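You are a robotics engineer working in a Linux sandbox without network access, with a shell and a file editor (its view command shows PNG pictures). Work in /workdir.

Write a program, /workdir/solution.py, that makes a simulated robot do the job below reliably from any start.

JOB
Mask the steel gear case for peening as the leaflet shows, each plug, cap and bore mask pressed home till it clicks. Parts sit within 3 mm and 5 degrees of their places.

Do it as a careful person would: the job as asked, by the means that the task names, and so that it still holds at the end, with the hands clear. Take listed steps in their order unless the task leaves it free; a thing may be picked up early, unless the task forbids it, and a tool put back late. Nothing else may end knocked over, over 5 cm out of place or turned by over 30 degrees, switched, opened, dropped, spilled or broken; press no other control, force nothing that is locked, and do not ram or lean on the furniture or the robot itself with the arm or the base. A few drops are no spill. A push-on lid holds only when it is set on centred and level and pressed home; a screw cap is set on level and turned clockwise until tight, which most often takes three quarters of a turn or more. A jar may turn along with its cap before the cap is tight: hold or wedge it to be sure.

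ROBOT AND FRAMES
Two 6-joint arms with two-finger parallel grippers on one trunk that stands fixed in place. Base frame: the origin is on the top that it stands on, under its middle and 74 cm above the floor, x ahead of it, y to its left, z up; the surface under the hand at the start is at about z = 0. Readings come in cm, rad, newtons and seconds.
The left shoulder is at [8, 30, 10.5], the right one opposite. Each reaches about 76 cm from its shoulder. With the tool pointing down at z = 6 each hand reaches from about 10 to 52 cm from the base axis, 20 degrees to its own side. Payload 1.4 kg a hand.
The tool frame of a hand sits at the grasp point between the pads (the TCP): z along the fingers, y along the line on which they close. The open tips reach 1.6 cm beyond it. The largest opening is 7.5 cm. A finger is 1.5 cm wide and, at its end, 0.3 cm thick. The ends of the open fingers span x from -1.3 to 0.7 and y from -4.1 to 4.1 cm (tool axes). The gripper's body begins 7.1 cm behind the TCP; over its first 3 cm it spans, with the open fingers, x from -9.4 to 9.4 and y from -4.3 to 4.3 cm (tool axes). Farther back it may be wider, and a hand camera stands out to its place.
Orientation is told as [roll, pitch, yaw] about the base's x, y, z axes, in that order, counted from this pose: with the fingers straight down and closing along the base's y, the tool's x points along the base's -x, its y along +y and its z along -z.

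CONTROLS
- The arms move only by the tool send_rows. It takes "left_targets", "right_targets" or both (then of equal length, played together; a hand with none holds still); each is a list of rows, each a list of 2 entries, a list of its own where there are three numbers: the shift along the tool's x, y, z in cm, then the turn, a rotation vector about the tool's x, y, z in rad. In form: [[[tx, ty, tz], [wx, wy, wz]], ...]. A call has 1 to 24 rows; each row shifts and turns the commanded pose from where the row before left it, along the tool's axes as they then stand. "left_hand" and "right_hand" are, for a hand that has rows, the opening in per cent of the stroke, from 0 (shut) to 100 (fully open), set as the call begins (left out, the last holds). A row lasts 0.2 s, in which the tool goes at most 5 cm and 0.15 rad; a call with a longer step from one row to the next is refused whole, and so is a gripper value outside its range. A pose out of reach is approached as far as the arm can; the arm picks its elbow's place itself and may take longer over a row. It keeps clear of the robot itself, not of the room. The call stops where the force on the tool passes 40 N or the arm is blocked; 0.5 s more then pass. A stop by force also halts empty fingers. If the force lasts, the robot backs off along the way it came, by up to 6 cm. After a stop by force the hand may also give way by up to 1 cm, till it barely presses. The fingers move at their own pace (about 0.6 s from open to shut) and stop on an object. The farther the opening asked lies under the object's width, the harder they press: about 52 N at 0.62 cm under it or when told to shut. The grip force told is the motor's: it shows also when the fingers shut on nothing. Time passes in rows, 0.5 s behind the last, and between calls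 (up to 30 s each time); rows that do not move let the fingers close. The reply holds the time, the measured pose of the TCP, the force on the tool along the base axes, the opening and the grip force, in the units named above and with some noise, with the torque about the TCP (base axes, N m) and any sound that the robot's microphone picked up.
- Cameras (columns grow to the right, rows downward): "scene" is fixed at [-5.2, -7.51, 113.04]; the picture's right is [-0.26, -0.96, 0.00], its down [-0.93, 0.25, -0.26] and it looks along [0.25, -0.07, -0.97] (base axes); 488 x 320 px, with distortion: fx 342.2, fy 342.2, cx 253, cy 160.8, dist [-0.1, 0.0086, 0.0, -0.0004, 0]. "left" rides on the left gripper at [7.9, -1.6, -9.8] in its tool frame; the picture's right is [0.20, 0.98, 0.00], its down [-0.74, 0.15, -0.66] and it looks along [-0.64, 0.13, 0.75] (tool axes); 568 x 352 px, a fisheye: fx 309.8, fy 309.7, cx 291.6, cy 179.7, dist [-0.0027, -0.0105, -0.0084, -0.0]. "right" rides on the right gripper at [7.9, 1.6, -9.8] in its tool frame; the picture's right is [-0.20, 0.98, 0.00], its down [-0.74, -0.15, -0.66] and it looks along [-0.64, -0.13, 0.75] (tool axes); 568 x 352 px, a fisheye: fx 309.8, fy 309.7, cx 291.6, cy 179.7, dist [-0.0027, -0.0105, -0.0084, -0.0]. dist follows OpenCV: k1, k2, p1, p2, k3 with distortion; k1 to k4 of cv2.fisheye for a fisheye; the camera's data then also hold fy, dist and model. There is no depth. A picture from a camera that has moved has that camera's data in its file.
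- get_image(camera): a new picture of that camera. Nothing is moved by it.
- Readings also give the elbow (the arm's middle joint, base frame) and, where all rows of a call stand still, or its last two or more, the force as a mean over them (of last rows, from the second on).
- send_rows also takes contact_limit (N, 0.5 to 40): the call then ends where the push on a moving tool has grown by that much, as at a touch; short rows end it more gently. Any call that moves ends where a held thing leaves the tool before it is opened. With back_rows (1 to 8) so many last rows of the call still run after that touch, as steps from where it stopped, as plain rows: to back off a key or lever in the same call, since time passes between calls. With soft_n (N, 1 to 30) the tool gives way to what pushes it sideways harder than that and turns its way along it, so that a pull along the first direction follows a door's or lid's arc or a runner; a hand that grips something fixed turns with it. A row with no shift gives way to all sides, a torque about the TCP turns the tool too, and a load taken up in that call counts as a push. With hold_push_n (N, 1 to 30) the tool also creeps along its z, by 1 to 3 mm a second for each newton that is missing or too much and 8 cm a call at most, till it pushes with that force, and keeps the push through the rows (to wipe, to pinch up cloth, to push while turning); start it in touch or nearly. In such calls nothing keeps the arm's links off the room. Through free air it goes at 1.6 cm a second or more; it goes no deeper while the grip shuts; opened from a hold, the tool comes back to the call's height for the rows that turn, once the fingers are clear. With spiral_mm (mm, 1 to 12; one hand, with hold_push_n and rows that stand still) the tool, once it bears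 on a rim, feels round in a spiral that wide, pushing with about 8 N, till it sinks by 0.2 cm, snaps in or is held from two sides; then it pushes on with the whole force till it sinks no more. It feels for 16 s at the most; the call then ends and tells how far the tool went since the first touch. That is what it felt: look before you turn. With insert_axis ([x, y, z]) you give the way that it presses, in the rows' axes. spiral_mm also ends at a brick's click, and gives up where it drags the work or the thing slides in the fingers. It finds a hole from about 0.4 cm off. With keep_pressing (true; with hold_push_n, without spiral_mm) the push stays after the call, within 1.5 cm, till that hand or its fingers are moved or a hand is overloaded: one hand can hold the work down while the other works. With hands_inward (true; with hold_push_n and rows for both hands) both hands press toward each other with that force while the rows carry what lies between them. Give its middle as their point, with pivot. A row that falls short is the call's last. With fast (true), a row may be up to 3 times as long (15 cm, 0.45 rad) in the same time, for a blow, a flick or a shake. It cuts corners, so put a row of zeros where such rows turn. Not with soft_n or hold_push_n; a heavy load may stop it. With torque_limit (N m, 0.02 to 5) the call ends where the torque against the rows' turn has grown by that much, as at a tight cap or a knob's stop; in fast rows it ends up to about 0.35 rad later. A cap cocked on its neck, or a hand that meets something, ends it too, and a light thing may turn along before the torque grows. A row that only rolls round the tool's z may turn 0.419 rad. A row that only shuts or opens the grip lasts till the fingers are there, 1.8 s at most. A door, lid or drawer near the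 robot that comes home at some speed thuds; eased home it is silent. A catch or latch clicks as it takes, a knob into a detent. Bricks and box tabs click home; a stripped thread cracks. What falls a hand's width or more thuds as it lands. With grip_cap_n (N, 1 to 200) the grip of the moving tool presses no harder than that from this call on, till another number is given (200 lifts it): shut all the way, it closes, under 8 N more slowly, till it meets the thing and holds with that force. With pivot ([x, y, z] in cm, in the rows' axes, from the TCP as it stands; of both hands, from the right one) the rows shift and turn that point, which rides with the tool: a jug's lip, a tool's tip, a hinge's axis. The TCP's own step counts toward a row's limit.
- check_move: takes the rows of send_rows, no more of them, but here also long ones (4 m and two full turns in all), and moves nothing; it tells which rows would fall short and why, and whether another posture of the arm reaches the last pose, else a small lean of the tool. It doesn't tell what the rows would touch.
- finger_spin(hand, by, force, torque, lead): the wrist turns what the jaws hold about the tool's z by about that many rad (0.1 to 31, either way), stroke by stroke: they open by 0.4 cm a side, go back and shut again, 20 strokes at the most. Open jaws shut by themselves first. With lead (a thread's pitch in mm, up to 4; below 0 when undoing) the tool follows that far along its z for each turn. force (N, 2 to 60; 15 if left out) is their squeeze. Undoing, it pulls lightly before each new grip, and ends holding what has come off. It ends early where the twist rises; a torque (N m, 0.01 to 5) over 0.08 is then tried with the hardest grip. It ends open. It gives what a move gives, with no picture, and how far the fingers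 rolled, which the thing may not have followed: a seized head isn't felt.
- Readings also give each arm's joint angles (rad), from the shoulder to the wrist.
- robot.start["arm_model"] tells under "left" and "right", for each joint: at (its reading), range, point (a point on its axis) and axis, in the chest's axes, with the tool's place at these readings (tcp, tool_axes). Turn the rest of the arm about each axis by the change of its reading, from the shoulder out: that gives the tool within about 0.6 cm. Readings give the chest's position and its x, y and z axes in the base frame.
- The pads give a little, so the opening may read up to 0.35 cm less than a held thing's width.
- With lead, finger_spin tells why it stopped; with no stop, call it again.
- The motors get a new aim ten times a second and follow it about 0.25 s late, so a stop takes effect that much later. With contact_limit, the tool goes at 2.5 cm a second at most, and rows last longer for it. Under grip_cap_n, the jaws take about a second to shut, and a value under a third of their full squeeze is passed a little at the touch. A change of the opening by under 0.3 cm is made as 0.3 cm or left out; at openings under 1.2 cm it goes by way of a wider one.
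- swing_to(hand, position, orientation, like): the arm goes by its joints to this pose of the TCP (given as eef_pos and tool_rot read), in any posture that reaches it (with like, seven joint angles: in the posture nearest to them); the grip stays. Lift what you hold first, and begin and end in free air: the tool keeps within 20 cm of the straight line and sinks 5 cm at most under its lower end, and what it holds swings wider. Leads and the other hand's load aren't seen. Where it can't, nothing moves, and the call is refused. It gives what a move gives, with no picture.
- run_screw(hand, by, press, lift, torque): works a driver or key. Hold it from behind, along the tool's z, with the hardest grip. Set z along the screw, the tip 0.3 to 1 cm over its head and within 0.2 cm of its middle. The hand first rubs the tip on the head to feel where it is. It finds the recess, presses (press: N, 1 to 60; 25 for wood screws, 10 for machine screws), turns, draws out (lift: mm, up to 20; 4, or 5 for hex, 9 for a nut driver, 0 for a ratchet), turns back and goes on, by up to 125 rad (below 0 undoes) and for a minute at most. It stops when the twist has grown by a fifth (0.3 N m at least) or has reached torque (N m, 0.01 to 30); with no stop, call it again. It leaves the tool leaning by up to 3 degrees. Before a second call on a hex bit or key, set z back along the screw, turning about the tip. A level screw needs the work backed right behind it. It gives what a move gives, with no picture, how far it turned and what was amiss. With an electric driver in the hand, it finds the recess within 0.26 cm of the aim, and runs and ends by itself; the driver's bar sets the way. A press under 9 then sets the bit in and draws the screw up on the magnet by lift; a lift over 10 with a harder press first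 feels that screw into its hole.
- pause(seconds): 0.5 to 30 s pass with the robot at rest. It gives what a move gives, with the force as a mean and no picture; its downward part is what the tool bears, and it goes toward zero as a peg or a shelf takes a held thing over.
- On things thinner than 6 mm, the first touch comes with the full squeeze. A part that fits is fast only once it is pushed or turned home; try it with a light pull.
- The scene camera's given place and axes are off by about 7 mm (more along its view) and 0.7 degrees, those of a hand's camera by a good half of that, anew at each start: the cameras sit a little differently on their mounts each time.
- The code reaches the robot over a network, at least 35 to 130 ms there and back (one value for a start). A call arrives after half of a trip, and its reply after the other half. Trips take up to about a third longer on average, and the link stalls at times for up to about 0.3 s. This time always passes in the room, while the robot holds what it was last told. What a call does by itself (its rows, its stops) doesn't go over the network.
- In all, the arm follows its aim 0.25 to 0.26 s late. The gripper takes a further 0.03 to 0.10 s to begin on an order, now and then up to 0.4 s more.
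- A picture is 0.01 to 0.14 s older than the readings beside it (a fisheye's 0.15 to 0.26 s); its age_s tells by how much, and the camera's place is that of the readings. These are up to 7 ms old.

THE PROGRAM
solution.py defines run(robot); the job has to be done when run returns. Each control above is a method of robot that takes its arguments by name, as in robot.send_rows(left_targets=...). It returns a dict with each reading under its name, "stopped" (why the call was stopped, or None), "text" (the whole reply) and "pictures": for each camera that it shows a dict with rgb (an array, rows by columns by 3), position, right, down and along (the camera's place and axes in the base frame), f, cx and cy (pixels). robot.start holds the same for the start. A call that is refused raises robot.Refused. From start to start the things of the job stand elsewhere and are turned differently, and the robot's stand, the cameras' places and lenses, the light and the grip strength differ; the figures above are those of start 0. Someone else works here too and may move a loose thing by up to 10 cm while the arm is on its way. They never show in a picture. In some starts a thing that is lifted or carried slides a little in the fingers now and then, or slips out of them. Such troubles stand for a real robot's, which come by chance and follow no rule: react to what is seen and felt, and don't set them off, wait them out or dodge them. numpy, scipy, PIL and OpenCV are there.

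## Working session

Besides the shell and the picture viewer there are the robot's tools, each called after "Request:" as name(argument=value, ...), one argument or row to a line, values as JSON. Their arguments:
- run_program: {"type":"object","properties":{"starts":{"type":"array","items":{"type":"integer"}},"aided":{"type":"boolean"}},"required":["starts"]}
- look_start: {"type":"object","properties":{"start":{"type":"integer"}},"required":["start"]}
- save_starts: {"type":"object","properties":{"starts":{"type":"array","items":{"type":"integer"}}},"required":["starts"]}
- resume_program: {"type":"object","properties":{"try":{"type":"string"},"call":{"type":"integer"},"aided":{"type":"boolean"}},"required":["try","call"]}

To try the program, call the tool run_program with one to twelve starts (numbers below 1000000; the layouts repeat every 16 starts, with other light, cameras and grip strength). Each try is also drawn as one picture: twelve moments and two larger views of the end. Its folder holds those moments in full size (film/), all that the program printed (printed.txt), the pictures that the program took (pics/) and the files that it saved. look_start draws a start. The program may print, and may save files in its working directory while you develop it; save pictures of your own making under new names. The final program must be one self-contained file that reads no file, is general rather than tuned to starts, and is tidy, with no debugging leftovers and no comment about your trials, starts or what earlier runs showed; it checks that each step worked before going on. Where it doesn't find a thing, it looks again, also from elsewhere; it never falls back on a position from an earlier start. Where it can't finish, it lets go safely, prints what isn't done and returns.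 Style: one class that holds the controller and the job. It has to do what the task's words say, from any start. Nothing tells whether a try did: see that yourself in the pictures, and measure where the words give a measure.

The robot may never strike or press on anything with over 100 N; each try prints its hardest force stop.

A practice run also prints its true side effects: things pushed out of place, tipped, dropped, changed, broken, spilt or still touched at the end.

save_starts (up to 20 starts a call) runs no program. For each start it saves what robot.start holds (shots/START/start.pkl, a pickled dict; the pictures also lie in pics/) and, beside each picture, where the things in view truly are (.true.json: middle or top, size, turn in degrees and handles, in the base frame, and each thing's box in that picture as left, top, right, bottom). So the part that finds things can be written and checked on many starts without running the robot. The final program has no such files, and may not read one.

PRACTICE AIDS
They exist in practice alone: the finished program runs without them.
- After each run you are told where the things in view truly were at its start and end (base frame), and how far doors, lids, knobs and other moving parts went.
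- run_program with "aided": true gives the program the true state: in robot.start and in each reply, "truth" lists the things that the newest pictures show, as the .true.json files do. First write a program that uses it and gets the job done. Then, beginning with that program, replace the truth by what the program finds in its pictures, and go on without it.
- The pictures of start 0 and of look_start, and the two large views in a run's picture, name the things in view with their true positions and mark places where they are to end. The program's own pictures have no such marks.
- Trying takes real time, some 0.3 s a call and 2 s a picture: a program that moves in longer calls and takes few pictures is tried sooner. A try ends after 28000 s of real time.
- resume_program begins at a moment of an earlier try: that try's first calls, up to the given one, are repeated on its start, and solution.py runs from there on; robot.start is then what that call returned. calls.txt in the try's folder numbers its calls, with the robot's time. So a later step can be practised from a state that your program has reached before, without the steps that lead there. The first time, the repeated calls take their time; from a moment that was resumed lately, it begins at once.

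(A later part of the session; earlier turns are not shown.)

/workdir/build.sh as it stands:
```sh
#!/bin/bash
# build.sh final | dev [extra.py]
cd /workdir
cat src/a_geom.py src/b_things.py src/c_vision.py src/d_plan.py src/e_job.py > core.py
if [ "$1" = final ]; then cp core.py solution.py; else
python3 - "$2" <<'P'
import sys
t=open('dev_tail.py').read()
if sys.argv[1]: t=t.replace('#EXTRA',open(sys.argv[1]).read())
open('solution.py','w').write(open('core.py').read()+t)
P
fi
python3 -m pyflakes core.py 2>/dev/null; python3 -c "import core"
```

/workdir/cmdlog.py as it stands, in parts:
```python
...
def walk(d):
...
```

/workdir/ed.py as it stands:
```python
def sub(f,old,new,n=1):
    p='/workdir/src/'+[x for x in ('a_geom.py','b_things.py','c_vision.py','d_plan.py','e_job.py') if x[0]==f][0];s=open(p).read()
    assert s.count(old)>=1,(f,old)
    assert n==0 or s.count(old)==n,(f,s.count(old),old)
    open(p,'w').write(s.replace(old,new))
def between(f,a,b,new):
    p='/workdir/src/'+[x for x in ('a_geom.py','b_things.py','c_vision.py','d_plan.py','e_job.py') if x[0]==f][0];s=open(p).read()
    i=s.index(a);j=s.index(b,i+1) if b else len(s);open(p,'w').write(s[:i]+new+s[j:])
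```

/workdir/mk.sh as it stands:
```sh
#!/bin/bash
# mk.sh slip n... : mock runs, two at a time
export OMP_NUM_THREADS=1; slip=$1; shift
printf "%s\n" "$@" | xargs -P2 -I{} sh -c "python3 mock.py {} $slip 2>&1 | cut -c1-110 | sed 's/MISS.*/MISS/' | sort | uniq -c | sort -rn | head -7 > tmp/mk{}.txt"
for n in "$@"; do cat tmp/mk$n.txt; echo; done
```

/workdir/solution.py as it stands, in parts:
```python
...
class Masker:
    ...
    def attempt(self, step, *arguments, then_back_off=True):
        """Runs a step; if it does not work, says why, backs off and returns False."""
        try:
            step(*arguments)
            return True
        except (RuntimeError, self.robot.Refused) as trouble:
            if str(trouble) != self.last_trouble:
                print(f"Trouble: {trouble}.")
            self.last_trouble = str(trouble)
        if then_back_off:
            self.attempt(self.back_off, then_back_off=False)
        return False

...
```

Request:
run_program(
  starts=[64,67,71,74,76,77],
)

```text
start 64: the program ran to its end; ended at 1114 s after 1072 calls; force stops 0; side effects: none; picture: runs/023_start64/film.png
truly, at the start (base frame, cm): large bore mask middle [20.2, 15.2, 1.7], turned 52.0 degrees; small bore mask middle [19.4, -69.8, 1.7], turned 122.0 degrees; red masking plug middle [29.0, 7.9, 0.7], turned -28.0 degrees; red masking plug middle [34.7, -70.1, 0.7], turned -59.0 degrees; red masking plug middle [29.1, -68.5, 0.7], turned 136.0 degrees; red masking plug middle [6.7, -47.2, 0.7], turned -110.0 degrees; yellow masking plug middle [42.0, 9.7, 1.0], turned 150.0 degrees; yellow masking plug middle [48.5, -5.5, 1.0], turned -69.0 degrees; yellow masking plug middle [49.6, -62.6, 1.0], turned 26.0 degrees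; yellow masking plug middle [46.0, -55.3, 1.0], turned -66.0 degrees; blue masking cap middle [37.5, -1.1, 2.3], turned 14.0 degrees; blue masking cap middle [39.4, 15.1, 0.7], turned 53.0 degrees; blue masking cap middle [25.7, -60.0, 0.7], turned -14.0 degrees; white masking cap middle [31.2, 22.2, 0.9], turned 157.0 degrees; white masking cap middle [33.2, -61.8, 0.9], turned -83.0 degrees; steel gear case middle [32.5, -26.0, 2.5], turned -90.0 degrees
truly, at the end (base frame, cm): large bore mask middle [32.5, -21.5, 3.8], turned 19.0 degrees; small bore mask middle [32.5, -31.4, 3.8], turned -79.0 degrees; red masking plug middle [38.9, -19.4, 3.4], turned -10.0 degrees; red masking plug middle [16.4, -19.9, 0.7], turned -170.0 degrees; red masking plug middle [14.8, -11.4, 0.7], turned 108.0 degrees; red masking plug middle [34.7, -70.1, 0.7], turned -59.0 degrees; red masking plug middle [29.1, -68.5, 0.7], turned 136.0 degrees; red masking plug middle [6.7, -47.2, 0.7], turned -110.0 degrees; yellow masking plug middle [30.4, -37.6, 3.4], turned 104.0 degrees; yellow masking plug middle [34.7, -27.3, 2.6], turned 80.0 degrees; blue masking cap middle [26.1, -15.0, 4.3], turned 122.0 degrees; blue masking cap middle [25.7, -60.0, 0.7], turned -14.0 degrees; blue masking cap middle [39.3, -17.4, 2.2], turned -125.0 degrees; white masking cap middle [34.0, -35.5, 2.5], turned -28.0 degrees; white masking cap middle [34.6, -37.6, 3.9], turned -94.0 degrees; mask holder middle [31.5, -51.5, 1.2], turned -90.0 degrees
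Trouble: the red plug slipped out of the right hand.
Trouble: the yellow plug slipped out of the right hand.
Trouble: the fingers do not get down to a yellow plug.
Trouble: the blue cap slipped out of the right hand.
Trouble: the white cap slipped out of the right hand.
Trouble: no white cap where one seemed to be.
Trouble: lost sight of a white cap.
Trouble: no white cap where one seemed to be.
gave up white
The case is masked.

start 67: the program ran to its end; ended at 1144 s after 1121 calls; force stops 0; side effects: none; picture: runs/023_start67/film.png
truly, at the start (base frame, cm): large bore mask middle [24.5, 15.0, 1.7], turned -6.0 degrees; small bore mask middle [38.5, -44.6, 1.7], turned -90.0 degrees; red masking plug middle [45.4, 8.3, 0.7], turned 92.0 degrees; red masking plug middle [42.5, 19.2, 0.7], turned 21.0 degrees; red masking plug middle [27.8, -64.4, 0.7], turned -84.0 degrees; red masking plug middle [34.7, -50.8, 0.7], turned 151.0 degrees; red masking plug middle [45.5, -51.9, 0.7], turned 142.0 degrees; yellow masking plug middle [43.3, -8.6, 1.0], turned 133.0 degrees; yellow masking plug middle [26.7, 23.0, 1.0], turned -160.0 degrees; yellow masking plug middle [16.3, -19.8, 1.0], turned 76.0 degrees; yellow masking plug middle [46.6, -65.3, 1.0], turned -9.0 degrees; blue masking cap middle [35.2, -9.2, 0.6], turned 179.0 degrees; blue masking cap middle [43.3, 0.9, 0.7], turned -13.0 degrees; blue masking cap middle [16.7, -52.3, 0.6], turned 175.0 degrees; blue masking cap middle [44.3, -24.0, 0.7], turned -141.0 degrees; white masking cap middle [20.0, 4.8, 0.9], turned -54.0 degrees
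truly, at the end (base frame, cm): large bore mask middle [32.5, -21.5, 3.8], turned -128.0 degrees; small bore mask middle [32.5, -31.4, 3.8], turned 29.0 degrees; red masking plug middle [14.1, -28.5, 0.8], turned -71.0 degrees; red masking plug middle [26.1, -28.2, 3.4], turned -14.0 degrees; red masking plug middle [42.5, 19.2, 0.7], turned 21.0 degrees; red masking plug middle [27.8, -64.4, 0.7], turned -84.0 degrees; red masking plug middle [37.4, -20.6, 3.0], turned 173.0 degrees; red masking plug middle [45.5, -51.9, 0.7], turned 142.0 degrees; yellow masking plug middle [43.3, -8.6, 1.0], turned 133.0 degrees; yellow masking plug middle [30.4, -37.6, 3.4], turned 126.0 degrees; yellow masking plug middle [16.3, -19.8, 1.0], turned 76.0 degrees; yellow masking plug middle [46.6, -65.3, 1.0], turned -9.0 degrees; blue masking cap middle [35.2, -9.2, 0.6], turned 179.0 degrees; blue masking cap middle [43.3, 0.9, 0.7], turned -13.0 degrees; blue masking cap middle [16.7, -52.3, 0.6], turned 175.0 degrees; blue masking cap middle [38.9, -15.0, 4.3], turned -82.0 degrees
Trouble: the red plug slipped out of the right hand.
Trouble: the yellow plug slipped out of the right hand.
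Trouble: the fingers do not get down to a yellow plug.
Trouble: lost sight of a yellow plug.
Trouble: the blue cap slipped out of the right hand.
Trouble: the white cap slipped out of the right hand.
Trouble: no white cap where one seemed to be.
Trouble: no way to take a white cap as it lay.
Trouble: no white cap where one seemed to be.
gave up white
The case is masked.

start 71: the program ran to its end; ended at 1295 s after 1202 calls; force stops 1, the hardest at 40 N; side effects: none; picture: runs/023_start71/film.png
truly, at the start (base frame, cm): large bore mask middle [39.4, 21.6, 1.7], turned 128.0 degrees; small bore mask middle [44.5, -65.4, 1.7], turned 80.0 degrees; red masking plug middle [47.5, 3.0, 0.7], turned 145.0 degrees; red masking plug middle [18.2, -29.6, 0.7], turned 25.0 degrees; red masking plug middle [9.4, -4.2, 0.7], turned 164.0 degrees; red masking plug middle [42.4, -60.0, 0.7], turned -117.0 degrees; red masking plug middle [45.7, -53.2, 0.7], turned -49.0 degrees; red masking plug middle [46.6, -43.4, 0.7], turned -7.0 degrees; yellow masking plug middle [13.7, -17.3, 1.0], turned -26.0 degrees; yellow masking plug middle [48.1, -16.7, 1.0], turned 164.0 degrees; yellow masking plug middle [18.2, -41.7, 1.0], turned 29.0 degrees; yellow masking plug middle [37.2, -69.6, 1.0], turned -118.0 degrees; blue masking cap middle [27.6, -9.9, 0.7], turned 85.0 degrees; blue masking cap middle [18.2, 4.4, 0.7], turned 4.0 degrees; blue masking cap middle [26.7, -57.1, 2.3], turned 170.0 degrees; blue masking cap middle [40.1, -43.4, 0.7], turned -169.0 degrees
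truly, at the end (base frame, cm): large bore mask middle [32.5, -21.5, 3.8], turned 88.0 degrees; small bore mask middle [32.5, -31.4, 3.8], turned 149.0 degrees; red masking plug middle [47.5, 3.0, 0.7], turned 145.0 degrees; red masking plug middle [18.2, -29.6, 0.7], turned 25.0 degrees; red masking plug middle [9.4, -4.2, 0.7], turned 164.0 degrees; red masking plug middle [42.4, -60.0, 0.7], turned -117.0 degrees; red masking plug middle [45.7, -53.2, 0.7], turned -49.0 degrees; red masking plug middle [38.9, -19.4, 3.4], turned 6.0 degrees; yellow masking plug middle [13.7, -17.3, 1.0], turned -26.0 degrees; yellow masking plug middle [26.1, -23.8, 3.4], turned -56.0 degrees; yellow masking plug middle [18.2, -41.7, 1.0], turned 29.0 degrees; yellow masking plug middle [37.2, -69.6, 1.0], turned -118.0 degrees; blue masking cap middle [27.6, -9.9, 0.7], turned 85.0 degrees; blue masking cap middle [18.2, 4.4, 0.7], turned 4.0 degrees; blue masking cap middle [26.7, -57.1, 2.3], turned 170.0 degrees; blue masking cap middle [38.9, -15.0, 4.3], turned -73.0 degrees
Trouble: the red plug slipped out of the right hand.
Trouble: the yellow plug slipped out of the right hand.
Trouble: the blue cap slipped out of the right hand.
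Trouble: the white cap slipped out of the right hand.
Trouble: no white cap where one seemed to be.
Trouble: lost sight of a white cap.
Trouble: no white cap where one seemed to be.
Trouble: lost sight of a white cap.
Trouble: no white cap where one seemed to be.
Trouble: lost sight of a white cap.
Trouble: no white cap where one seemed to be.
Trouble: no white cap in sight.
Trouble: no white cap where one seemed to be.
gave up white
The case is masked.

start 74: the program ran to its end; ended at 1795 s after 1798 calls; force stops 0; side effects: none; picture: runs/023_start74/film.png
truly, at the start (base frame, cm): large bore mask middle [35.0, 49.8, 1.7], turned 68.0 degrees; small bore mask middle [7.7, -9.5, 1.7], turned -92.0 degrees; red masking plug middle [41.6, 23.9, 0.7], turned 118.0 degrees; red masking plug middle [18.8, 19.7, 0.7], turned 176.0 degrees; red masking plug middle [50.1, 29.3, 0.7], turned -133.0 degrees; red masking plug middle [43.8, -17.0, 0.7], turned -76.0 degrees; red masking plug middle [39.0, -30.6, 0.7], turned -154.0 degrees; red masking plug middle [19.4, 10.0, 0.7], turned 159.0 degrees; yellow masking plug middle [31.4, 40.4, 1.0], turned -138.0 degrees; yellow masking plug middle [13.3, 8.3, 1.0], turned -149.0 degrees; yellow masking plug middle [14.2, -23.4, 1.0], turned -79.0 degrees; yellow masking plug middle [43.7, -27.1, 1.0], turned 130.0 degrees; blue masking cap middle [42.7, 32.5, 0.7], turned -171.0 degrees; blue masking cap middle [22.8, 31.2, 0.7], turned -50.0 degrees; blue masking cap middle [30.2, -34.1, 0.7], turned 31.0 degrees; blue masking cap middle [34.3, -35.8, 0.7], turned -165.0 degrees
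truly, at the end (base frame, cm): large bore mask middle [32.5, 8.5, 3.8], turned 133.0 degrees; small bore mask middle [32.5, -1.4, 3.8], turned -134.0 degrees; red masking plug middle [41.6, 23.9, 0.7], turned 118.0 degrees; red masking plug middle [38.9, 10.6, 3.4], turned 174.0 degrees; red masking plug middle [50.1, 29.3, 0.7], turned -133.0 degrees; red masking plug middle [43.8, -17.0, 0.7], turned -76.0 degrees; red masking plug middle [39.0, -30.6, 0.7], turned -154.0 degrees; red masking plug middle [19.4, 10.0, 0.7], turned 159.0 degrees; yellow masking plug middle [31.4, 40.4, 1.0], turned -138.0 degrees; yellow masking plug middle [26.1, 6.2, 3.4], turned 92.0 degrees; yellow masking plug middle [14.2, -23.4, 1.0], turned -79.0 degrees; yellow masking plug middle [43.7, -27.1, 1.0], turned 130.0 degrees; blue masking cap middle [42.7, 32.5, 0.7], turned -171.0 degrees; blue masking cap middle [38.9, -7.0, 4.3], turned 6.0 degrees; blue masking cap middle [30.2, -34.1, 0.7], turned 31.0 degrees; blue masking cap middle [34.3, -35.8, 0.7], turned -165.0 degrees
Trouble: the red plug slipped out of the right hand.
Trouble: the yellow plug slipped out of the left hand.
Trouble: lost sight of a yellow plug.
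Trouble: the fingers do not get down to a yellow plug.
Trouble: no way to take a yellow plug as it lay.
Trouble: a yellow plug shows differently in each picture.
Trouble: lost sight of a yellow plug.
Trouble: the right camera does not make out the yellow plug in the other hand.
Trouble: the blue cap slipped out of the right hand.
Trouble: the blue cap slipped out of the left hand.
Trouble: the white cap slipped out of the right hand.
Trouble: no white cap where one seemed to be.
gave up white
The case is masked.

start 76: the program ran to its end; ended at 1423 s after 1347 calls; force stops 0; side effects: none; picture: runs/023_start76/film.png
truly, at the start (base frame, cm): large bore mask middle [34.2, 26.6, 1.7], turned -39.0 degrees; small bore mask middle [17.0, -24.2, 1.7], turned -15.0 degrees; red masking plug middle [14.1, -17.8, 0.7], turned -102.0 degrees; red masking plug middle [31.8, 16.7, 0.7], turned 47.0 degrees; red masking plug middle [45.0, -5.9, 0.7], turned -78.0 degrees; red masking plug middle [18.8, -11.1, 0.7], turned -21.0 degrees; red masking plug middle [40.8, -65.2, 0.7], turned -82.0 degrees; red masking plug middle [16.1, -46.2, 0.7], turned 168.0 degrees; yellow masking plug middle [43.6, 0.5, 1.0], turned -115.0 degrees; yellow masking plug middle [44.8, -13.3, 1.0], turned -15.0 degrees; yellow masking plug middle [45.0, -18.1, 1.0], turned 159.0 degrees; yellow masking plug middle [44.9, -53.4, 1.0], turned -176.0 degrees; blue masking cap middle [22.2, 8.8, 0.7], turned 176.0 degrees; blue masking cap middle [23.0, 2.2, 0.7], turned -114.0 degrees; blue masking cap middle [30.2, -60.4, 0.7], turned 111.0 degrees; blue masking cap middle [39.9, -47.7, 0.7], turned 40.0 degrees
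truly, at the end (base frame, cm): large bore mask middle [32.5, -16.5, 3.8], turned -101.0 degrees; small bore mask middle [32.5, -26.4, 3.8], turned -125.0 degrees; red masking plug middle [14.1, -17.8, 0.7], turned -102.0 degrees; red masking plug middle [31.8, 16.7, 0.7], turned 47.0 degrees; red masking plug middle [38.9, -14.4, 3.4], turned -45.0 degrees; red masking plug middle [40.8, -65.2, 0.7], turned -82.0 degrees; red masking plug middle [16.1, -46.2, 0.7], turned 168.0 degrees; yellow masking plug middle [43.6, 0.5, 1.0], turned -115.0 degrees; yellow masking plug middle [44.8, -13.3, 1.0], turned -17.0 degrees; yellow masking plug middle [34.6, -9.4, 3.4], turned -173.0 degrees; yellow masking plug middle [44.9, -53.4, 1.0], turned -176.0 degrees; blue masking cap middle [22.2, 8.8, 0.7], turned 176.0 degrees; blue masking cap middle [30.2, -60.4, 0.7], turned 111.0 degrees; blue masking cap middle [39.9, -47.7, 0.7], turned 40.0 degrees; white masking cap middle [30.7, -11.5, 2.5], turned -74.0 degrees; white masking cap middle [34.6, -32.6, 3.9], turned -179.0 degrees
Trouble: the red plug slipped out of the right hand.
Trouble: the yellow plug slipped out of the right hand.
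Trouble: the fingers do not get down to a yellow plug.
Trouble: the blue cap slipped out of the right hand.
Trouble: the fingers do not get down to a blue cap.
Trouble: no way to take a blue cap as it lay.
Trouble: the fingers do not get down to a blue cap.
Trouble: lost sight of a blue cap.
Trouble: the white cap slipped out of the left hand.
Trouble: lost sight of a white cap.
Trouble: no way to take a white cap as it lay.
Trouble: no white cap where one seemed to be.
Trouble: no way to take a white cap as it lay.
Trouble: no white cap where one seemed to be.
Trouble: no way to take a white cap as it lay.
Trouble: no white cap where one seemed to be.
Trouble: no way to take a white cap as it lay.
Trouble: no white cap where one seemed to be.
gave up white
The case is masked.

start 77: the program ran to its end; ended at 1715 s after 1375 calls; force stops 5, the hardest at 47 N; side effects: none; picture: runs/023_start77/film.png
truly, at the start (base frame, cm): large bore mask middle [40.4, 4.2, 1.7], turned -98.0 degrees; small bore mask middle [37.7, -62.5, 1.7], turned 167.0 degrees; red masking plug middle [37.2, 25.5, 0.8], turned 63.0 degrees; red masking plug middle [37.9, 18.6, 0.7], turned -16.0 degrees; red masking plug middle [17.6, -12.3, 0.7], turned 112.0 degrees; red masking plug middle [52.1, -40.4, 0.7], turned -129.0 degrees; red masking plug middle [45.3, -43.2, 0.7], turned 7.0 degrees; red masking plug middle [20.4, -19.8, 0.7], turned -89.0 degrees; yellow masking plug middle [46.3, 16.0, 1.0], turned -55.0 degrees; yellow masking plug middle [31.8, 8.2, 1.0], turned 170.0 degrees; yellow masking plug middle [14.0, -34.2, 1.0], turned -87.0 degrees; yellow masking plug middle [18.1, -40.3, 1.0], turned -138.0 degrees; blue masking cap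 middle [21.1, 13.7, 2.3], turned -143.0 degrees; blue masking cap middle [28.9, 25.0, 0.7], turned -10.0 degrees; blue masking cap middle [40.0, -54.2, 0.7], turned -103.0 degrees; blue masking cap middle [38.7, -47.0, 0.6], turned -2.0 degrees
truly, at the end (base frame, cm): large bore mask middle [32.5, -11.5, 3.8], turned -136.0 degrees; small bore mask middle [32.6, -21.4, 3.8], turned -104.0 degrees; red masking plug middle [37.2, 25.5, 0.8], turned 63.0 degrees; red masking plug middle [37.9, 18.6, 0.7], turned -16.0 degrees; red masking plug middle [17.6, -12.3, 0.7], turned 112.0 degrees; red masking plug middle [52.1, -40.4, 0.7], turned -129.0 degrees; red masking plug middle [45.3, -43.2, 0.7], turned 7.0 degrees; red masking plug middle [38.9, -9.4, 3.4], turned 136.0 degrees; yellow masking plug middle [46.3, 16.0, 1.0], turned -55.0 degrees; yellow masking plug middle [31.7, 7.9, 1.0], turned -147.0 degrees; yellow masking plug middle [14.0, -34.2, 1.0], turned -87.0 degrees; yellow masking plug middle [30.5, -27.6, 3.4], turned -104.0 degrees; blue masking cap middle [21.1, 13.7, 2.3], turned 30.0 degrees; blue masking cap middle [28.9, 25.0, 0.7], turned -10.0 degrees; blue masking cap middle [40.0, -54.2, 0.7], turned -103.0 degrees; blue masking cap middle [26.1, -5.0, 4.3], turned 102.0 degrees
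Trouble: the red plug slipped out of the left hand.
Trouble: the yellow plug slipped out of the left hand.
Trouble: lost sight of a yellow plug.
Trouble: no way to take a yellow plug as it lay.
Trouble: the blue cap slipped out of the right hand.
Trouble: no way to take a blue cap as it lay.
Trouble: no blue cap where one seemed to be.
Trouble: the fingers do not get down to a blue cap.
Trouble: the white cap slipped out of the left hand.
Trouble: no white cap where one seemed to be.
Trouble: no white cap in sight.
Trouble: no white cap where one seemed to be.
Trouble: no way to take a white cap as it lay.
Trouble: no white cap where one seemed to be.
Trouble: no way to take a white cap as it lay.
gave up white
The case is masked.
```

```bash
cd /workdir && python3 - <<'P'
from ed import *
sub('e','except (RuntimeError, self.robot.Refused) as trouble:','except (RuntimeError, ValueError, self.robot.Refused) as trouble:')
P
rm -rf src_v7; cp -r src src_v7; ./build.sh dev; ./mk.sh 0 2 9; ./build.sh final; awk 'length>120' solution.py; wc -l solution.py; grep -n "^ *#" solution.py | grep -v -- "-----" | cut -c1-150; grep -n "print\|open(\|pickle\|truth" solution.py; grep -c "^class " solution.py; python3 - <<'P'
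import ast,re
src=open('/workdir/solution.py').read();t=ast.parse(src)
names=[n.name for n in ast.walk(t) if isinstance(n,ast.FunctionDef)]+[x.id for n in t.body if isinstance(n,ast.Assign) for tg in n.targets for x in ast.walk(tg) if isinstance(x,ast.Name)]
print('unused:',[n for n in set(names) if len(re.findall(r'\b'+n+r'\b',src))<2])
P
sed -n '/def press(self/,/def feel_grip/p;/def fit(self/,/def missing/p' solution.py
```

```text
      1 The case is masked.
      1 2 seated 18 t 1260 calls 1054 pics 154 real 44

      1 Trouble: no way to take a blue cap as it lay.
      1 The case is masked.
      1 COLLISION right 1092 [24.  13.4  1.9] -0.33
      1 9 seated 18 t 1456 calls 1247 pics 184 real 72

1985 solution.py
26:# The fingers in the tool's frame: z of the tips, x of the straight edge and of the middle of the tips.
28:# Along a finger: z, the x of its slanting edge, its thickness.
31:# The outline of a finger as its hand's camera sees it: x, way out from the pad, z.
170:# By the kind of part that goes there: radius of the boss, radius and height of its hole or pin.
662:# A part's head is held at this angle to the fingers: the push then runs through the wrist, and the foot shows.
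664:# By so much one finger may stand lower than the other.
778:            # A plug is taken by its flange, or with the fingers' straight edges clear of it however they lean.
815:# How a hand that has passed a part on gets clear of the other one.
817:# Farther out the arm is less exact, and a part is first brought nearer in a grip that forgives more.
819:# The foot is aimed from so far over its seat, and then sent so far into it, which the soft arm turns into a light push.
821:# The parts are of rubber, and keep their shape only in a light grip.
823:# Where to aim beside a seat's middle, try after try: along and across the way that the camera looks.
825:# How a part may have moved in the fingers: its slide toward the tips, its tilt, and the doubt about that tilt.
827:# A dying wobble frees a joint of its friction, and leaves it at its aim.
830:# Three circles of the wrist, which help a part over the rim of its seat.
833:# An arm's errors: six joint offsets, four sags, its camera's shift and turn, its foot's shift (y, z) and tilt (x, y).
954:            # What stands at the very back may have an upright face, like a box.
1680:        # The outline of a cap that is seen from behind tells little about its tilt.
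1956:                print(f"Trouble: {trouble}.")
1981:        print(f"Not fitted: {missing}." if missing else "The case is masked.")
1
unused: ['__init__']
    def press(self, hand):
        """Grips hard and pushes straight down, harder and harder, till the part clicks."""
        self.squeeze(hand, FULL_GRIP)
        if self.squash(hand) < 0.75:
            return  # A cap that gives so much is not on its pin.
        down = -UP @ self.tool(hand)[:3, :3]
        pushes = [dict(hold_push_n=force, insert_axis=down.tolist(), **{hand + "_targets": [STILL] * rows})
                  for force, rows in ((20, 5), (30, 5), (30, 10))]
        pushes += [{hand + "_targets": [[(0.25 * down).tolist(), STILL[1]]] * 2}] * 4
        for push in pushes:
            if self.clicked or self.call("send_rows", **push)["stopped"]:
                break

    def press_home(self, hand, mouth):
        """Presses the part. If it is well in but does not click, lets it find its own line there and presses again."""
        self.press(hand)
        off = self.foot(hand)[0] - mouth[:3, 3]
        if (not self.clicked and self.squash(hand) >= 0.75 and np.linalg.norm(off[:2]) < 0.45
                and -off[2] > 0.65 * way_in(self.held[hand].kind)):
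            self.ease(hand)
            self.set_gap(hand, self.gap(hand) + 0.6)
            if not self.clicked:
                self.squeeze(hand, LIGHT_GRIP)
                self.press(hand)

    def feel_grip(self, hand, seat):
    def fit(self, hand):
        """Takes the held part to an open seat and presses it home."""
        kind, seat = self.held[hand].kind, self.go_over_seat(hand)
        mouth, self.clicked, presses = self.see_mouth(hand, seat, learn=True), False, 0
        for aside in SEARCH:
            mouth = self.line_up(hand, seat, mouth, aside)
            entered = self.dip(hand, mouth)
            if entered and not self.clicked:
                self.press_home(hand, mouth)
                presses += 1
            if not self.clicked and (not entered or self.squash(hand) < 0.75):
                self.feel_grip(hand, seat)
            self.ease(hand)
            if not self.clicked:
                self.lower(hand, -HOVER - self.depth(hand, mouth))
            if self.clicked:
                break
            self.squeeze(hand, LIGHT_GRIP)
            if presses == 3:
                break
        if not self.clicked:
            raise RuntimeError(f"the {NAMES[kind]} does not go into its seat")
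        self.filled.add(seat)
        self.release(hand)
        self.withdraw(hand, shifted(self.tool(hand), UP * STANDOFF))
        if not self.seated(hand, seat):
            self.unseat(seat)
            raise RuntimeError(f"the {NAMES[kind]} did not stay in its seat")

    # ------------------------------------------------------------ the job

    def missing(self):
```

Request:
run_program(
  starts=[81,82,84,86,88,89,94,95],
)

```text
start 81: the program ran to its end; ended at 2003 s after 1469 calls; force stops 0; side effects: none; picture: runs/024_start81/film.png
truly, at the start (base frame, cm): large bore mask middle [29.9, 33.4, 1.7], turned -5.0 degrees; small bore mask middle [32.3, -64.1, 1.7], turned -175.0 degrees; red masking plug middle [21.6, 3.5, 0.7], turned 122.0 degrees; red masking plug middle [45.1, -9.6, 0.7], turned 163.0 degrees; red masking plug middle [7.9, 9.8, 0.7], turned -12.0 degrees; red masking plug middle [10.9, -41.9, 0.7], turned -175.0 degrees; red masking plug middle [16.4, -34.6, 0.7], turned -34.0 degrees; red masking plug middle [25.8, -54.5, 0.7], turned 150.0 degrees; yellow masking plug middle [47.2, -14.4, 1.0], turned 39.0 degrees; yellow masking plug middle [47.6, -0.8, 1.0], turned 51.0 degrees; yellow masking plug middle [16.4, -12.0, 1.0], turned -141.0 degrees; yellow masking plug middle [43.8, -47.9, 1.0], turned -122.0 degrees; blue masking cap middle [37.7, 23.7, 0.7], turned -155.0 degrees; blue masking cap middle [39.1, 27.7, 0.7], turned 15.0 degrees; blue masking cap middle [33.7, -50.5, 0.7], turned -179.0 degrees; blue masking cap middle [19.5, -24.5, 0.7], turned 68.0 degrees
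truly, at the end (base frame, cm): large bore mask middle [32.5, -11.5, 3.8], turned 67.0 degrees; small bore mask middle [32.5, -21.4, 3.8], turned -45.0 degrees; red masking plug middle [38.9, -13.8, 3.4], turned 28.0 degrees; red masking plug middle [38.9, -9.4, 3.4], turned 46.0 degrees; red masking plug middle [26.1, -18.2, 3.4], turned 78.0 degrees; red masking plug middle [38.9, -22.6, 3.4], turned 78.0 degrees; red masking plug middle [26.1, -9.4, 3.4], turned 159.0 degrees; red masking plug middle [26.1, -22.6, 3.4], turned 75.0 degrees; yellow masking plug middle [38.9, -18.2, 3.4], turned 94.0 degrees; yellow masking plug middle [26.1, -13.8, 3.4], turned 75.0 degrees; yellow masking plug middle [34.6, -4.4, 3.4], turned -175.0 degrees; yellow masking plug middle [30.4, -27.6, 3.4], turned 74.0 degrees; blue masking cap middle [38.9, -27.0, 4.3], turned 104.0 degrees; blue masking cap middle [38.9, -5.0, 4.3], turned 111.0 degrees; blue masking cap middle [26.1, -27.0, 4.3], turned 68.0 degrees; blue masking cap middle [26.1, -5.0, 4.3], turned -179.0 degrees
The case is masked.

start 82: the program ran to its end; ended at 1773 s after 1478 calls; force stops 3, the hardest at 43 N; side effects: none; picture: runs/024_start82/film.png
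truly, at the start (base frame, cm): large bore mask middle [19.1, 16.9, 1.7], turned -131.0 degrees; small bore mask middle [31.0, -64.5, 1.7], turned 90.0 degrees; red masking plug middle [44.5, -25.8, 0.7], turned -24.0 degrees; red masking plug middle [31.7, 14.9, 0.7], turned 140.0 degrees; red masking plug middle [21.4, -13.7, 0.8], turned -89.0 degrees; red masking plug middle [52.8, -61.2, 0.7], turned -61.0 degrees; red masking plug middle [21.3, -52.3, 0.7], turned -122.0 degrees; yellow masking plug middle [36.1, -7.8, 1.0], turned -131.0 degrees; yellow masking plug middle [11.1, -4.2, 1.0], turned 71.0 degrees; yellow masking plug middle [33.2, -71.6, 1.0], turned 61.0 degrees; yellow masking plug middle [43.6, -66.8, 1.0], turned -49.0 degrees; blue masking cap middle [41.8, 6.1, 0.7], turned 79.0 degrees; blue masking cap middle [42.1, -9.1, 0.7], turned 133.0 degrees; blue masking cap middle [43.8, -47.0, 0.7], turned -65.0 degrees; blue masking cap middle [29.9, -45.0, 1.4], turned 74.0 degrees; white masking cap middle [40.7, 11.9, 0.9], turned -22.0 degrees
truly, at the end (base frame, cm): large bore mask middle [32.5, -21.5, 3.8], turned 178.0 degrees; small bore mask middle [32.5, -31.4, 3.8], turned -140.0 degrees; red masking plug middle [38.9, -19.4, 3.4], turned -176.0 degrees; red masking plug middle [26.1, -28.2, 3.4], turned -100.0 degrees; red masking plug middle [38.9, -23.8, 3.4], turned 79.0 degrees; red masking plug middle [26.1, -19.4, 3.4], turned 139.0 degrees; red masking plug middle [38.9, -32.6, 3.4], turned 106.0 degrees; red masking plug middle [26.1, -32.6, 3.4], turned -105.0 degrees; yellow masking plug middle [30.4, -37.6, 3.4], turned 74.0 degrees; yellow masking plug middle [38.9, -28.2, 3.4], turned 89.0 degrees; yellow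 masking plug middle [26.1, -23.8, 3.4], turned 75.0 degrees; yellow masking plug middle [34.6, -14.4, 3.4], turned 75.0 degrees; blue masking cap middle [38.9, -15.0, 4.3], turned 118.0 degrees; blue masking cap middle [38.9, -37.0, 4.3], turned 142.0 degrees; blue masking cap middle [26.1, -37.0, 4.3], turned -110.0 degrees; white masking cap middle [34.6, -37.6, 4.0], turned 135.0 degrees
Trouble: the fingers do not get down to a red plug.
Trouble: the fingers do not get down to a yellow plug.
Trouble: lost sight of a yellow plug.
Trouble: the fingers do not get down to a yellow plug.
The case is masked.

start 84: the program ran to its end; ended at 1803 s after 1349 calls; force stops 1, the hardest at 41 N; side effects: none; picture: runs/024_start84/film.png
truly, at the start (base frame, cm): large bore mask middle [46.0, 20.8, 1.7], turned -26.0 degrees; small bore mask middle [20.0, -62.5, 1.7], turned 13.0 degrees; red masking plug middle [45.7, -3.3, 0.7], turned 38.0 degrees; red masking plug middle [31.1, 24.8, 0.7], turned 162.0 degrees; red masking plug middle [45.1, -49.0, 0.7], turned -134.0 degrees; red masking plug middle [46.4, -27.6, 0.7], turned -16.0 degrees; red masking plug middle [25.2, -33.6, 0.7], turned -121.0 degrees; yellow masking plug middle [17.7, 10.2, 1.0], turned 32.0 degrees; yellow masking plug middle [16.6, 28.2, 1.0], turned 62.0 degrees; yellow masking plug middle [46.4, -15.5, 1.0], turned 52.0 degrees; yellow masking plug middle [17.0, -55.1, 1.0], turned -76.0 degrees; blue masking cap middle [42.9, 9.9, 0.7], turned -8.0 degrees; blue masking cap middle [37.7, 14.8, 2.3], turned 142.0 degrees; blue masking cap middle [21.8, -29.1, 0.7], turned -162.0 degrees; blue masking cap middle [19.6, -25.1, 0.7], turned 19.0 degrees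; mask holder middle [31.5, -41.5, 1.2], turned -90.0 degrees
truly, at the end (base frame, cm): large bore mask middle [32.5, -11.5, 3.8], turned -176.0 degrees; small bore mask middle [32.5, -21.4, 3.8], turned -177.0 degrees; red masking plug middle [26.1, -22.6, 3.4], turned 76.0 degrees; red masking plug middle [38.9, -22.6, 3.4], turned 115.0 degrees; red masking plug middle [26.1, -18.2, 3.4], turned 74.0 degrees; red masking plug middle [26.1, -9.4, 3.4], turned 177.0 degrees; red masking plug middle [38.9, -9.4, 3.4], turned 49.0 degrees; yellow masking plug middle [26.1, -13.8, 3.4], turned 75.0 degrees; yellow masking plug middle [38.9, -18.2, 3.4], turned 125.0 degrees; yellow masking plug middle [34.6, -4.4, 3.4], turned -175.0 degrees; yellow masking plug middle [30.4, -27.6, 3.4], turned 75.0 degrees; blue masking cap middle [38.9, -27.0, 4.3], turned 151.0 degrees; blue masking cap middle [26.1, -27.0, 4.3], turned 24.0 degrees; blue masking cap middle [26.1, -5.0, 4.3], turned -95.0 degrees; white masking cap middle [30.4, -4.4, 3.9], turned 71.0 degrees; white masking cap middle [34.6, -27.6, 3.9], turned 81.0 degrees
The case is masked.

start 86: the program ran to its end; ended at 1820 s after 1429 calls; force stops 2, the hardest at 42 N; side effects: none; picture: runs/024_start86/film.png
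truly, at the start (base frame, cm): large bore mask middle [45.9, -5.0, 1.7], turned -51.0 degrees; small bore mask middle [22.8, -67.0, 1.7], turned -125.0 degrees; red masking plug middle [27.6, 12.0, 0.7], turned 154.0 degrees; red masking plug middle [34.8, 12.8, 0.7], turned 19.0 degrees; red masking plug middle [37.4, -52.5, 0.7], turned 39.0 degrees; red masking plug middle [15.7, -47.5, 0.7], turned -134.0 degrees; red masking plug middle [40.8, -42.9, 0.7], turned -48.0 degrees; yellow masking plug middle [8.1, -0.3, 1.0], turned -45.0 degrees; yellow masking plug middle [18.0, 21.1, 1.0], turned -74.0 degrees; yellow masking plug middle [11.8, -21.8, 1.0], turned -31.0 degrees; yellow masking plug middle [43.6, -62.5, 1.0], turned -31.0 degrees; blue masking cap middle [23.0, -9.3, 0.6], turned -144.0 degrees; blue masking cap middle [15.3, -16.3, 0.7], turned 112.0 degrees; blue masking cap middle [38.5, -47.6, 0.7], turned 124.0 degrees; blue masking cap middle [16.3, -59.6, 0.7], turned -62.0 degrees; white masking cap middle [32.4, -9.2, 0.7], turned -41.0 degrees
truly, at the end (base frame, cm): large bore mask middle [27.5, -21.5, 3.8], turned -32.0 degrees; small bore mask middle [27.5, -31.4, 3.8], turned 34.0 degrees; red masking plug middle [21.1, -28.2, 3.4], turned 126.0 degrees; red masking plug middle [21.1, -32.6, 3.4], turned 73.0 degrees; red masking plug middle [33.9, -23.8, 3.4], turned -143.0 degrees; red masking plug middle [33.9, -32.6, 3.4], turned 105.0 degrees; red masking plug middle [21.1, -19.4, 3.4], turned -103.0 degrees; red masking plug middle [33.9, -19.4, 3.4], turned -6.0 degrees; yellow masking plug middle [33.9, -28.2, 3.4], turned 125.0 degrees; yellow masking plug middle [25.4, -37.6, 3.4], turned 74.0 degrees; yellow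 masking plug middle [21.1, -23.8, 3.4], turned 164.0 degrees; yellow masking plug middle [29.6, -14.4, 3.4], turned 76.0 degrees; blue masking cap middle [21.1, -37.0, 4.3], turned 42.0 degrees; blue masking cap middle [33.9, -37.0, 4.3], turned 153.0 degrees; blue masking cap middle [33.9, -15.0, 4.3], turned 6.0 degrees; white masking cap middle [29.6, -37.6, 3.9], turned 41.0 degrees
The case is masked.

start 88: the program ran to its end; ended at 1966 s after 1476 calls; force stops 0; side effects: none; picture: runs/024_start88/film.png
truly, at the start (base frame, cm): large bore mask middle [21.8, 22.3, 1.7], turned -90.0 degrees; small bore mask middle [41.2, -67.5, 1.7], turned -122.0 degrees; red masking plug middle [42.5, 9.7, 0.7], turned 86.0 degrees; red masking plug middle [27.7, 10.1, 0.7], turned 145.0 degrees; red masking plug middle [43.3, -5.7, 0.7], turned -102.0 degrees; red masking plug middle [15.4, -45.2, 0.7], turned -158.0 degrees; red masking plug middle [40.7, -48.7, 0.7], turned 167.0 degrees; red masking plug middle [21.6, -43.8, 0.7], turned 87.0 degrees; yellow masking plug middle [45.2, -9.9, 1.0], turned -1.0 degrees; yellow masking plug middle [15.9, -30.1, 1.0], turned 113.0 degrees; yellow masking plug middle [48.3, -54.8, 1.0], turned -23.0 degrees; yellow masking plug middle [20.6, -38.5, 1.0], turned 157.0 degrees; blue masking cap middle [40.0, 16.9, 0.7], turned -60.0 degrees; blue masking cap middle [44.2, -18.3, 0.7], turned -3.0 degrees; blue masking cap middle [31.6, -59.6, 0.7], turned -179.0 degrees; blue masking cap middle [25.8, -61.1, 0.7], turned 78.0 degrees
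truly, at the end (base frame, cm): large bore mask middle [32.5, -21.5, 3.8], turned -157.0 degrees; small bore mask middle [32.5, -31.4, 3.8], turned -79.0 degrees; red masking plug middle [38.9, -32.6, 3.4], turned 102.0 degrees; red masking plug middle [26.1, -19.4, 3.4], turned 102.0 degrees; red masking plug middle [38.9, -23.8, 3.4], turned -103.0 degrees; red masking plug middle [26.1, -28.2, 3.4], turned 103.0 degrees; red masking plug middle [26.1, -32.6, 3.4], turned 71.0 degrees; red masking plug middle [38.9, -19.4, 3.4], turned 13.0 degrees; yellow masking plug middle [34.6, -14.4, 3.4], turned 76.0 degrees; yellow masking plug middle [26.1, -23.8, 3.4], turned 77.0 degrees; yellow masking plug middle [30.4, -37.6, 3.4], turned 75.0 degrees; yellow masking plug middle [38.9, -28.2, 3.4], turned -104.0 degrees; blue masking cap middle [26.1, -37.0, 4.3], turned 22.0 degrees; blue masking cap middle [38.9, -15.0, 4.3], turned 37.0 degrees; blue masking cap middle [26.1, -15.0, 4.3], turned -13.0 degrees; blue masking cap middle [38.9, -37.0, 4.3], turned 105.0 degrees
Trouble: the fingers do not get down to a blue cap.
The case is masked.

start 89: the program ran to its end; ended at 1763 s after 1422 calls; force stops 0; side effects: none; picture: runs/024_start89/film.png
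truly, at the start (base frame, cm): large bore mask middle [28.4, 25.7, 1.7], turned -70.0 degrees; small bore mask middle [51.8, -59.1, 1.7], turned 174.0 degrees; red masking plug middle [47.5, -14.7, 0.7], turned 152.0 degrees; red masking plug middle [15.3, -27.4, 0.7], turned -120.0 degrees; red masking plug middle [32.8, 12.4, 0.7], turned 19.0 degrees; red masking plug middle [51.1, -49.6, 0.7], turned -154.0 degrees; red masking plug middle [47.8, -39.9, 0.7], turned -120.0 degrees; red masking plug middle [44.3, -56.5, 0.7], turned -116.0 degrees; yellow masking plug middle [11.4, 12.9, 1.0], turned -178.0 degrees; yellow masking plug middle [20.9, 6.6, 1.0], turned -35.0 degrees; yellow masking plug middle [16.5, -45.9, 1.0], turned -63.0 degrees; yellow masking plug middle [44.8, -20.7, 1.0], turned 166.0 degrees; blue masking cap middle [20.4, 0.7, 0.7], turned 91.0 degrees; blue masking cap middle [42.1, 3.1, 0.7], turned -99.0 degrees; blue masking cap middle [43.2, -28.0, 0.7], turned 180.0 degrees; blue masking cap middle [26.1, -42.0, 0.7], turned 140.0 degrees
truly, at the end (base frame, cm): large bore mask middle [32.5, -21.5, 3.8], turned -171.0 degrees; small bore mask middle [32.5, -31.4, 3.8], turned -157.0 degrees; red masking plug middle [26.1, -28.2, 3.4], turned 75.0 degrees; red masking plug middle [38.9, -19.4, 3.4], turned -15.0 degrees; red masking plug middle [26.1, -19.4, 3.4], turned 78.0 degrees; red masking plug middle [38.9, -23.8, 3.4], turned 24.0 degrees; red masking plug middle [26.1, -32.6, 3.4], turned 73.0 degrees; red masking plug middle [38.9, -32.6, 3.4], turned 104.0 degrees; yellow masking plug middle [30.4, -37.6, 3.4], turned 104.0 degrees; yellow masking plug middle [34.6, -14.4, 3.4], turned 75.0 degrees; yellow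 masking plug middle [26.1, -23.8, 3.4], turned 75.0 degrees; yellow masking plug middle [38.9, -28.2, 3.4], turned 115.0 degrees; blue masking cap middle [26.1, -15.0, 4.3], turned 57.0 degrees; blue masking cap middle [38.9, -37.0, 4.3], turned 108.0 degrees; blue masking cap middle [38.9, -15.0, 4.3], turned 72.0 degrees; blue masking cap middle [26.1, -37.0, 4.3], turned 50.0 degrees
The case is masked.

start 94: the program ran to its end; ended at 1889 s after 1521 calls; force stops 1, the hardest at 41 N; side effects: none; picture: runs/024_start94/film.png
truly, at the start (base frame, cm): large bore mask middle [45.2, 15.4, 1.7], turned 111.0 degrees; small bore mask middle [32.3, -64.8, 1.7], turned 89.0 degrees; red masking plug middle [10.7, 14.1, 0.7], turned 140.0 degrees; red masking plug middle [18.0, 8.8, 0.7], turned 130.0 degrees; red masking plug middle [10.9, -15.3, 0.7], turned -19.0 degrees; red masking plug middle [43.6, -49.3, 0.7], turned -178.0 degrees; red masking plug middle [22.6, -62.3, 0.7], turned 101.0 degrees; red masking plug middle [30.3, -57.1, 0.7], turned 144.0 degrees; yellow masking plug middle [32.4, -9.4, 1.0], turned -155.0 degrees; yellow masking plug middle [42.4, -5.0, 1.0], turned 144.0 degrees; yellow masking plug middle [43.6, -74.0, 1.0], turned -37.0 degrees; yellow masking plug middle [16.9, -42.5, 1.0], turned -163.0 degrees; blue masking cap middle [37.2, 8.0, 0.7], turned 119.0 degrees; blue masking cap middle [20.6, -22.5, 0.7], turned 11.0 degrees; blue masking cap middle [39.3, -65.6, 0.7], turned 87.0 degrees; blue masking cap middle [24.8, -71.6, 0.7], turned 145.0 degrees
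truly, at the end (base frame, cm): large bore mask middle [32.5, -21.5, 3.8], turned 31.0 degrees; small bore mask middle [32.5, -31.4, 3.8], turned -122.0 degrees; red masking plug middle [26.1, -32.6, 3.4], turned 76.0 degrees; red masking plug middle [38.9, -32.6, 3.4], turned 109.0 degrees; red masking plug middle [26.1, -19.4, 3.4], turned -105.0 degrees; red masking plug middle [38.9, -19.4, 3.4], turned -164.0 degrees; red masking plug middle [26.1, -28.2, 3.4], turned -75.0 degrees; red masking plug middle [38.9, -23.8, 3.4], turned -4.0 degrees; yellow masking plug middle [38.9, -28.2, 3.4], turned 44.0 degrees; yellow masking plug middle [26.1, -23.8, 3.4], turned -104.0 degrees; yellow masking plug middle [30.4, -37.6, 3.4], turned 103.0 degrees; yellow masking plug middle [34.6, -14.4, 3.4], turned 74.0 degrees; blue masking cap middle [26.1, -37.0, 4.3], turned 132.0 degrees; blue masking cap middle [38.9, -15.0, 4.3], turned 64.0 degrees; blue masking cap middle [26.1, -15.0, 4.3], turned 99.0 degrees; blue masking cap middle [38.9, -37.0, 4.3], turned -72.0 degrees
Trouble: the fingers do not get down to a red plug.
Trouble: the right hand caught the red plug askew.
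Trouble: the blue cap does not lie in the fingers as it should.
The case is masked.

start 95: the program ran to its end; ended at 1612 s after 1353 calls; force stops 0; side effects: none; picture: runs/024_start95/film.png
truly, at the start (base frame, cm): large bore mask middle [26.2, 24.1, 1.7], turned -130.0 degrees; small bore mask middle [21.2, -67.1, 1.7], turned 77.0 degrees; red masking plug middle [45.5, -22.6, 0.7], turned -117.0 degrees; red masking plug middle [43.8, -5.0, 0.7], turned 115.0 degrees; red masking plug middle [18.8, -56.9, 0.8], turned 22.0 degrees; red masking plug middle [30.2, -56.4, 0.7], turned -135.0 degrees; yellow masking plug middle [44.4, 7.3, 1.0], turned -20.0 degrees; yellow masking plug middle [8.0, 4.6, 1.0], turned 136.0 degrees; yellow masking plug middle [19.0, -14.4, 1.0], turned 81.0 degrees; yellow masking plug middle [15.6, -34.1, 1.0], turned -141.0 degrees; blue masking cap middle [45.3, 0.9, 0.7], turned -30.0 degrees; blue masking cap middle [19.2, 5.5, 0.7], turned 115.0 degrees; blue masking cap middle [21.7, -43.0, 0.7], turned 18.0 degrees; blue masking cap middle [23.7, -57.2, 0.7], turned 90.0 degrees; white masking cap middle [24.6, 8.4, 0.9], turned 105.0 degrees; white masking cap middle [42.6, -56.7, 0.9], turned -103.0 degrees
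truly, at the end (base frame, cm): large bore mask middle [32.5, -16.5, 3.8], turned 121.0 degrees; small bore mask middle [32.5, -26.4, 3.8], turned -123.0 degrees; red masking plug middle [38.9, -14.4, 3.4], turned 25.0 degrees; red masking plug middle [26.1, -27.6, 3.4], turned -102.0 degrees; red masking plug middle [26.1, -23.2, 3.4], turned 76.0 degrees; red masking plug middle [38.9, -27.6, 3.4], turned 58.0 degrees; red masking plug middle [26.1, -14.4, 3.4], turned -72.0 degrees; red masking plug middle [38.9, -18.8, 3.4], turned 16.0 degrees; yellow masking plug middle [26.1, -18.8, 3.4], turned 75.0 degrees; yellow masking plug middle [34.6, -9.4, 3.4], turned 58.0 degrees; yellow masking plug middle [38.9, -23.2, 3.4], turned 126.0 degrees; yellow masking plug middle [30.4, -32.6, 3.4], turned 75.0 degrees; blue masking cap middle [26.1, -32.0, 4.3], turned -114.0 degrees; blue masking cap middle [38.9, -32.0, 4.3], turned 152.0 degrees; blue masking cap middle [26.1, -10.0, 4.3], turned -135.0 degrees; blue masking cap middle [38.9, -10.0, 4.3], turned -131.0 degrees
The case is masked.
```

```bash
cd /workdir; ls; ls runs | tail -12; ls runs/024_start82 runs/024_start82/film; cat mont.py; md5sum solution.py
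```

```text
aik.py
an2.py
ba.py
ba2.py
ba3.py
ba4.py
base_exp.py
build.sh
cal1.py
cal2.py
cam.py
casefit.py
cm.py
cm2.py
cmdlog.py
col.py
core.py
dat.py
dev_tail.py
dims.py
dips.py
e1.py
e2.py
e3.py
e4.py
e5.py
e6.py
e7.py
e8.py
ed.py
exp_tail.py
findcase.py
fing.py
fing2.py
hard.py
hard2.py
hard3.py
kin.py
mk.sh
mock.py
mont.py
notes.txt
p1.py
p2.py
p3.py
pics
plt.py
pr.py
pr2.py
prof.py
q.py
r1.py
r2.py
r3.py
rep.py
runs
sag.py
seq.py
shots
solution.py
src
src_v1
src_v2
src_v3
src_v4
src_v5
src_v6
src_v7
st.py
start0
sz.py
t1.py
t2.py
t3.py
t4.py
t40.py
t41.py
t42.py
t43.py
t44.py
t45.py
t46.py
t47.py
t48.py
t49.py
t5.py
t50.py
t51.py
t52.py
t53.py
t54.py
t55.py
t6.py
t7.py
t8.py
t_cm.py
t_gap.py
t_map.py
t_map2.py
t_map3.py
tmp
tv.py
w1.py
w2.py
x1.py
x2.py
x3.py
x4.py
x5.py
z1.py
z2.py
z3.py
023_start71
023_start74
023_start76
023_start77
024_start81
024_start82
024_start84
024_start86
024_start88
024_start89
024_start94
024_start95
runs/024_start82:
calls.txt
film
film.png
pics
printed.txt
solution.py

runs/024_start82/film:
00_0s.png
01_46s.png
02_100s.png
03_165s.png
04_257s.png
05_397s.png
06_606s.png
07_747s.png
08_920s.png
09_1134s.png
10_1473s.png
11_1773s.png
import sys,cv2,numpy as np
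def mont(ims,cols,out,scale=1,labels=None):
    ims=[cv2.imread(i) if isinstance(i,str) else i for i in ims]
    if scale!=1: ims=[cv2.resize(i,None,fx=scale,fy=scale,interpolation=cv2.INTER_CUBIC if scale>1 else cv2.INTER_AREA) for i in ims]
    h=max(i.shape[0] for i in ims);w=max(i.shape[1] for i in ims)
    rows=-(-len(ims)//cols); o=np.zeros((rows*h,cols*w,3),np.uint8)
    for k,i in enumerate(ims):
        o[k//cols*h:k//cols*h+i.shape[0],k%cols*w:k%cols*w+i.shape[1]]=i
        if labels: cv2.putText(o,str(labels[k]),(k%cols*w+3,k//cols*h+14),0,0.45,(255,0,255),1)
    cv2.imwrite(out,o)
if __name__=='__main__':
    fs=sys.argv[4:]
    mont(fs,int(sys.argv[2]),sys.argv[1],float(sys.argv[3]),[f.split('/')[-1][:-4] for f in fs])
5b3b15216ccf2ad1c490acb10f249b21  solution.py
```

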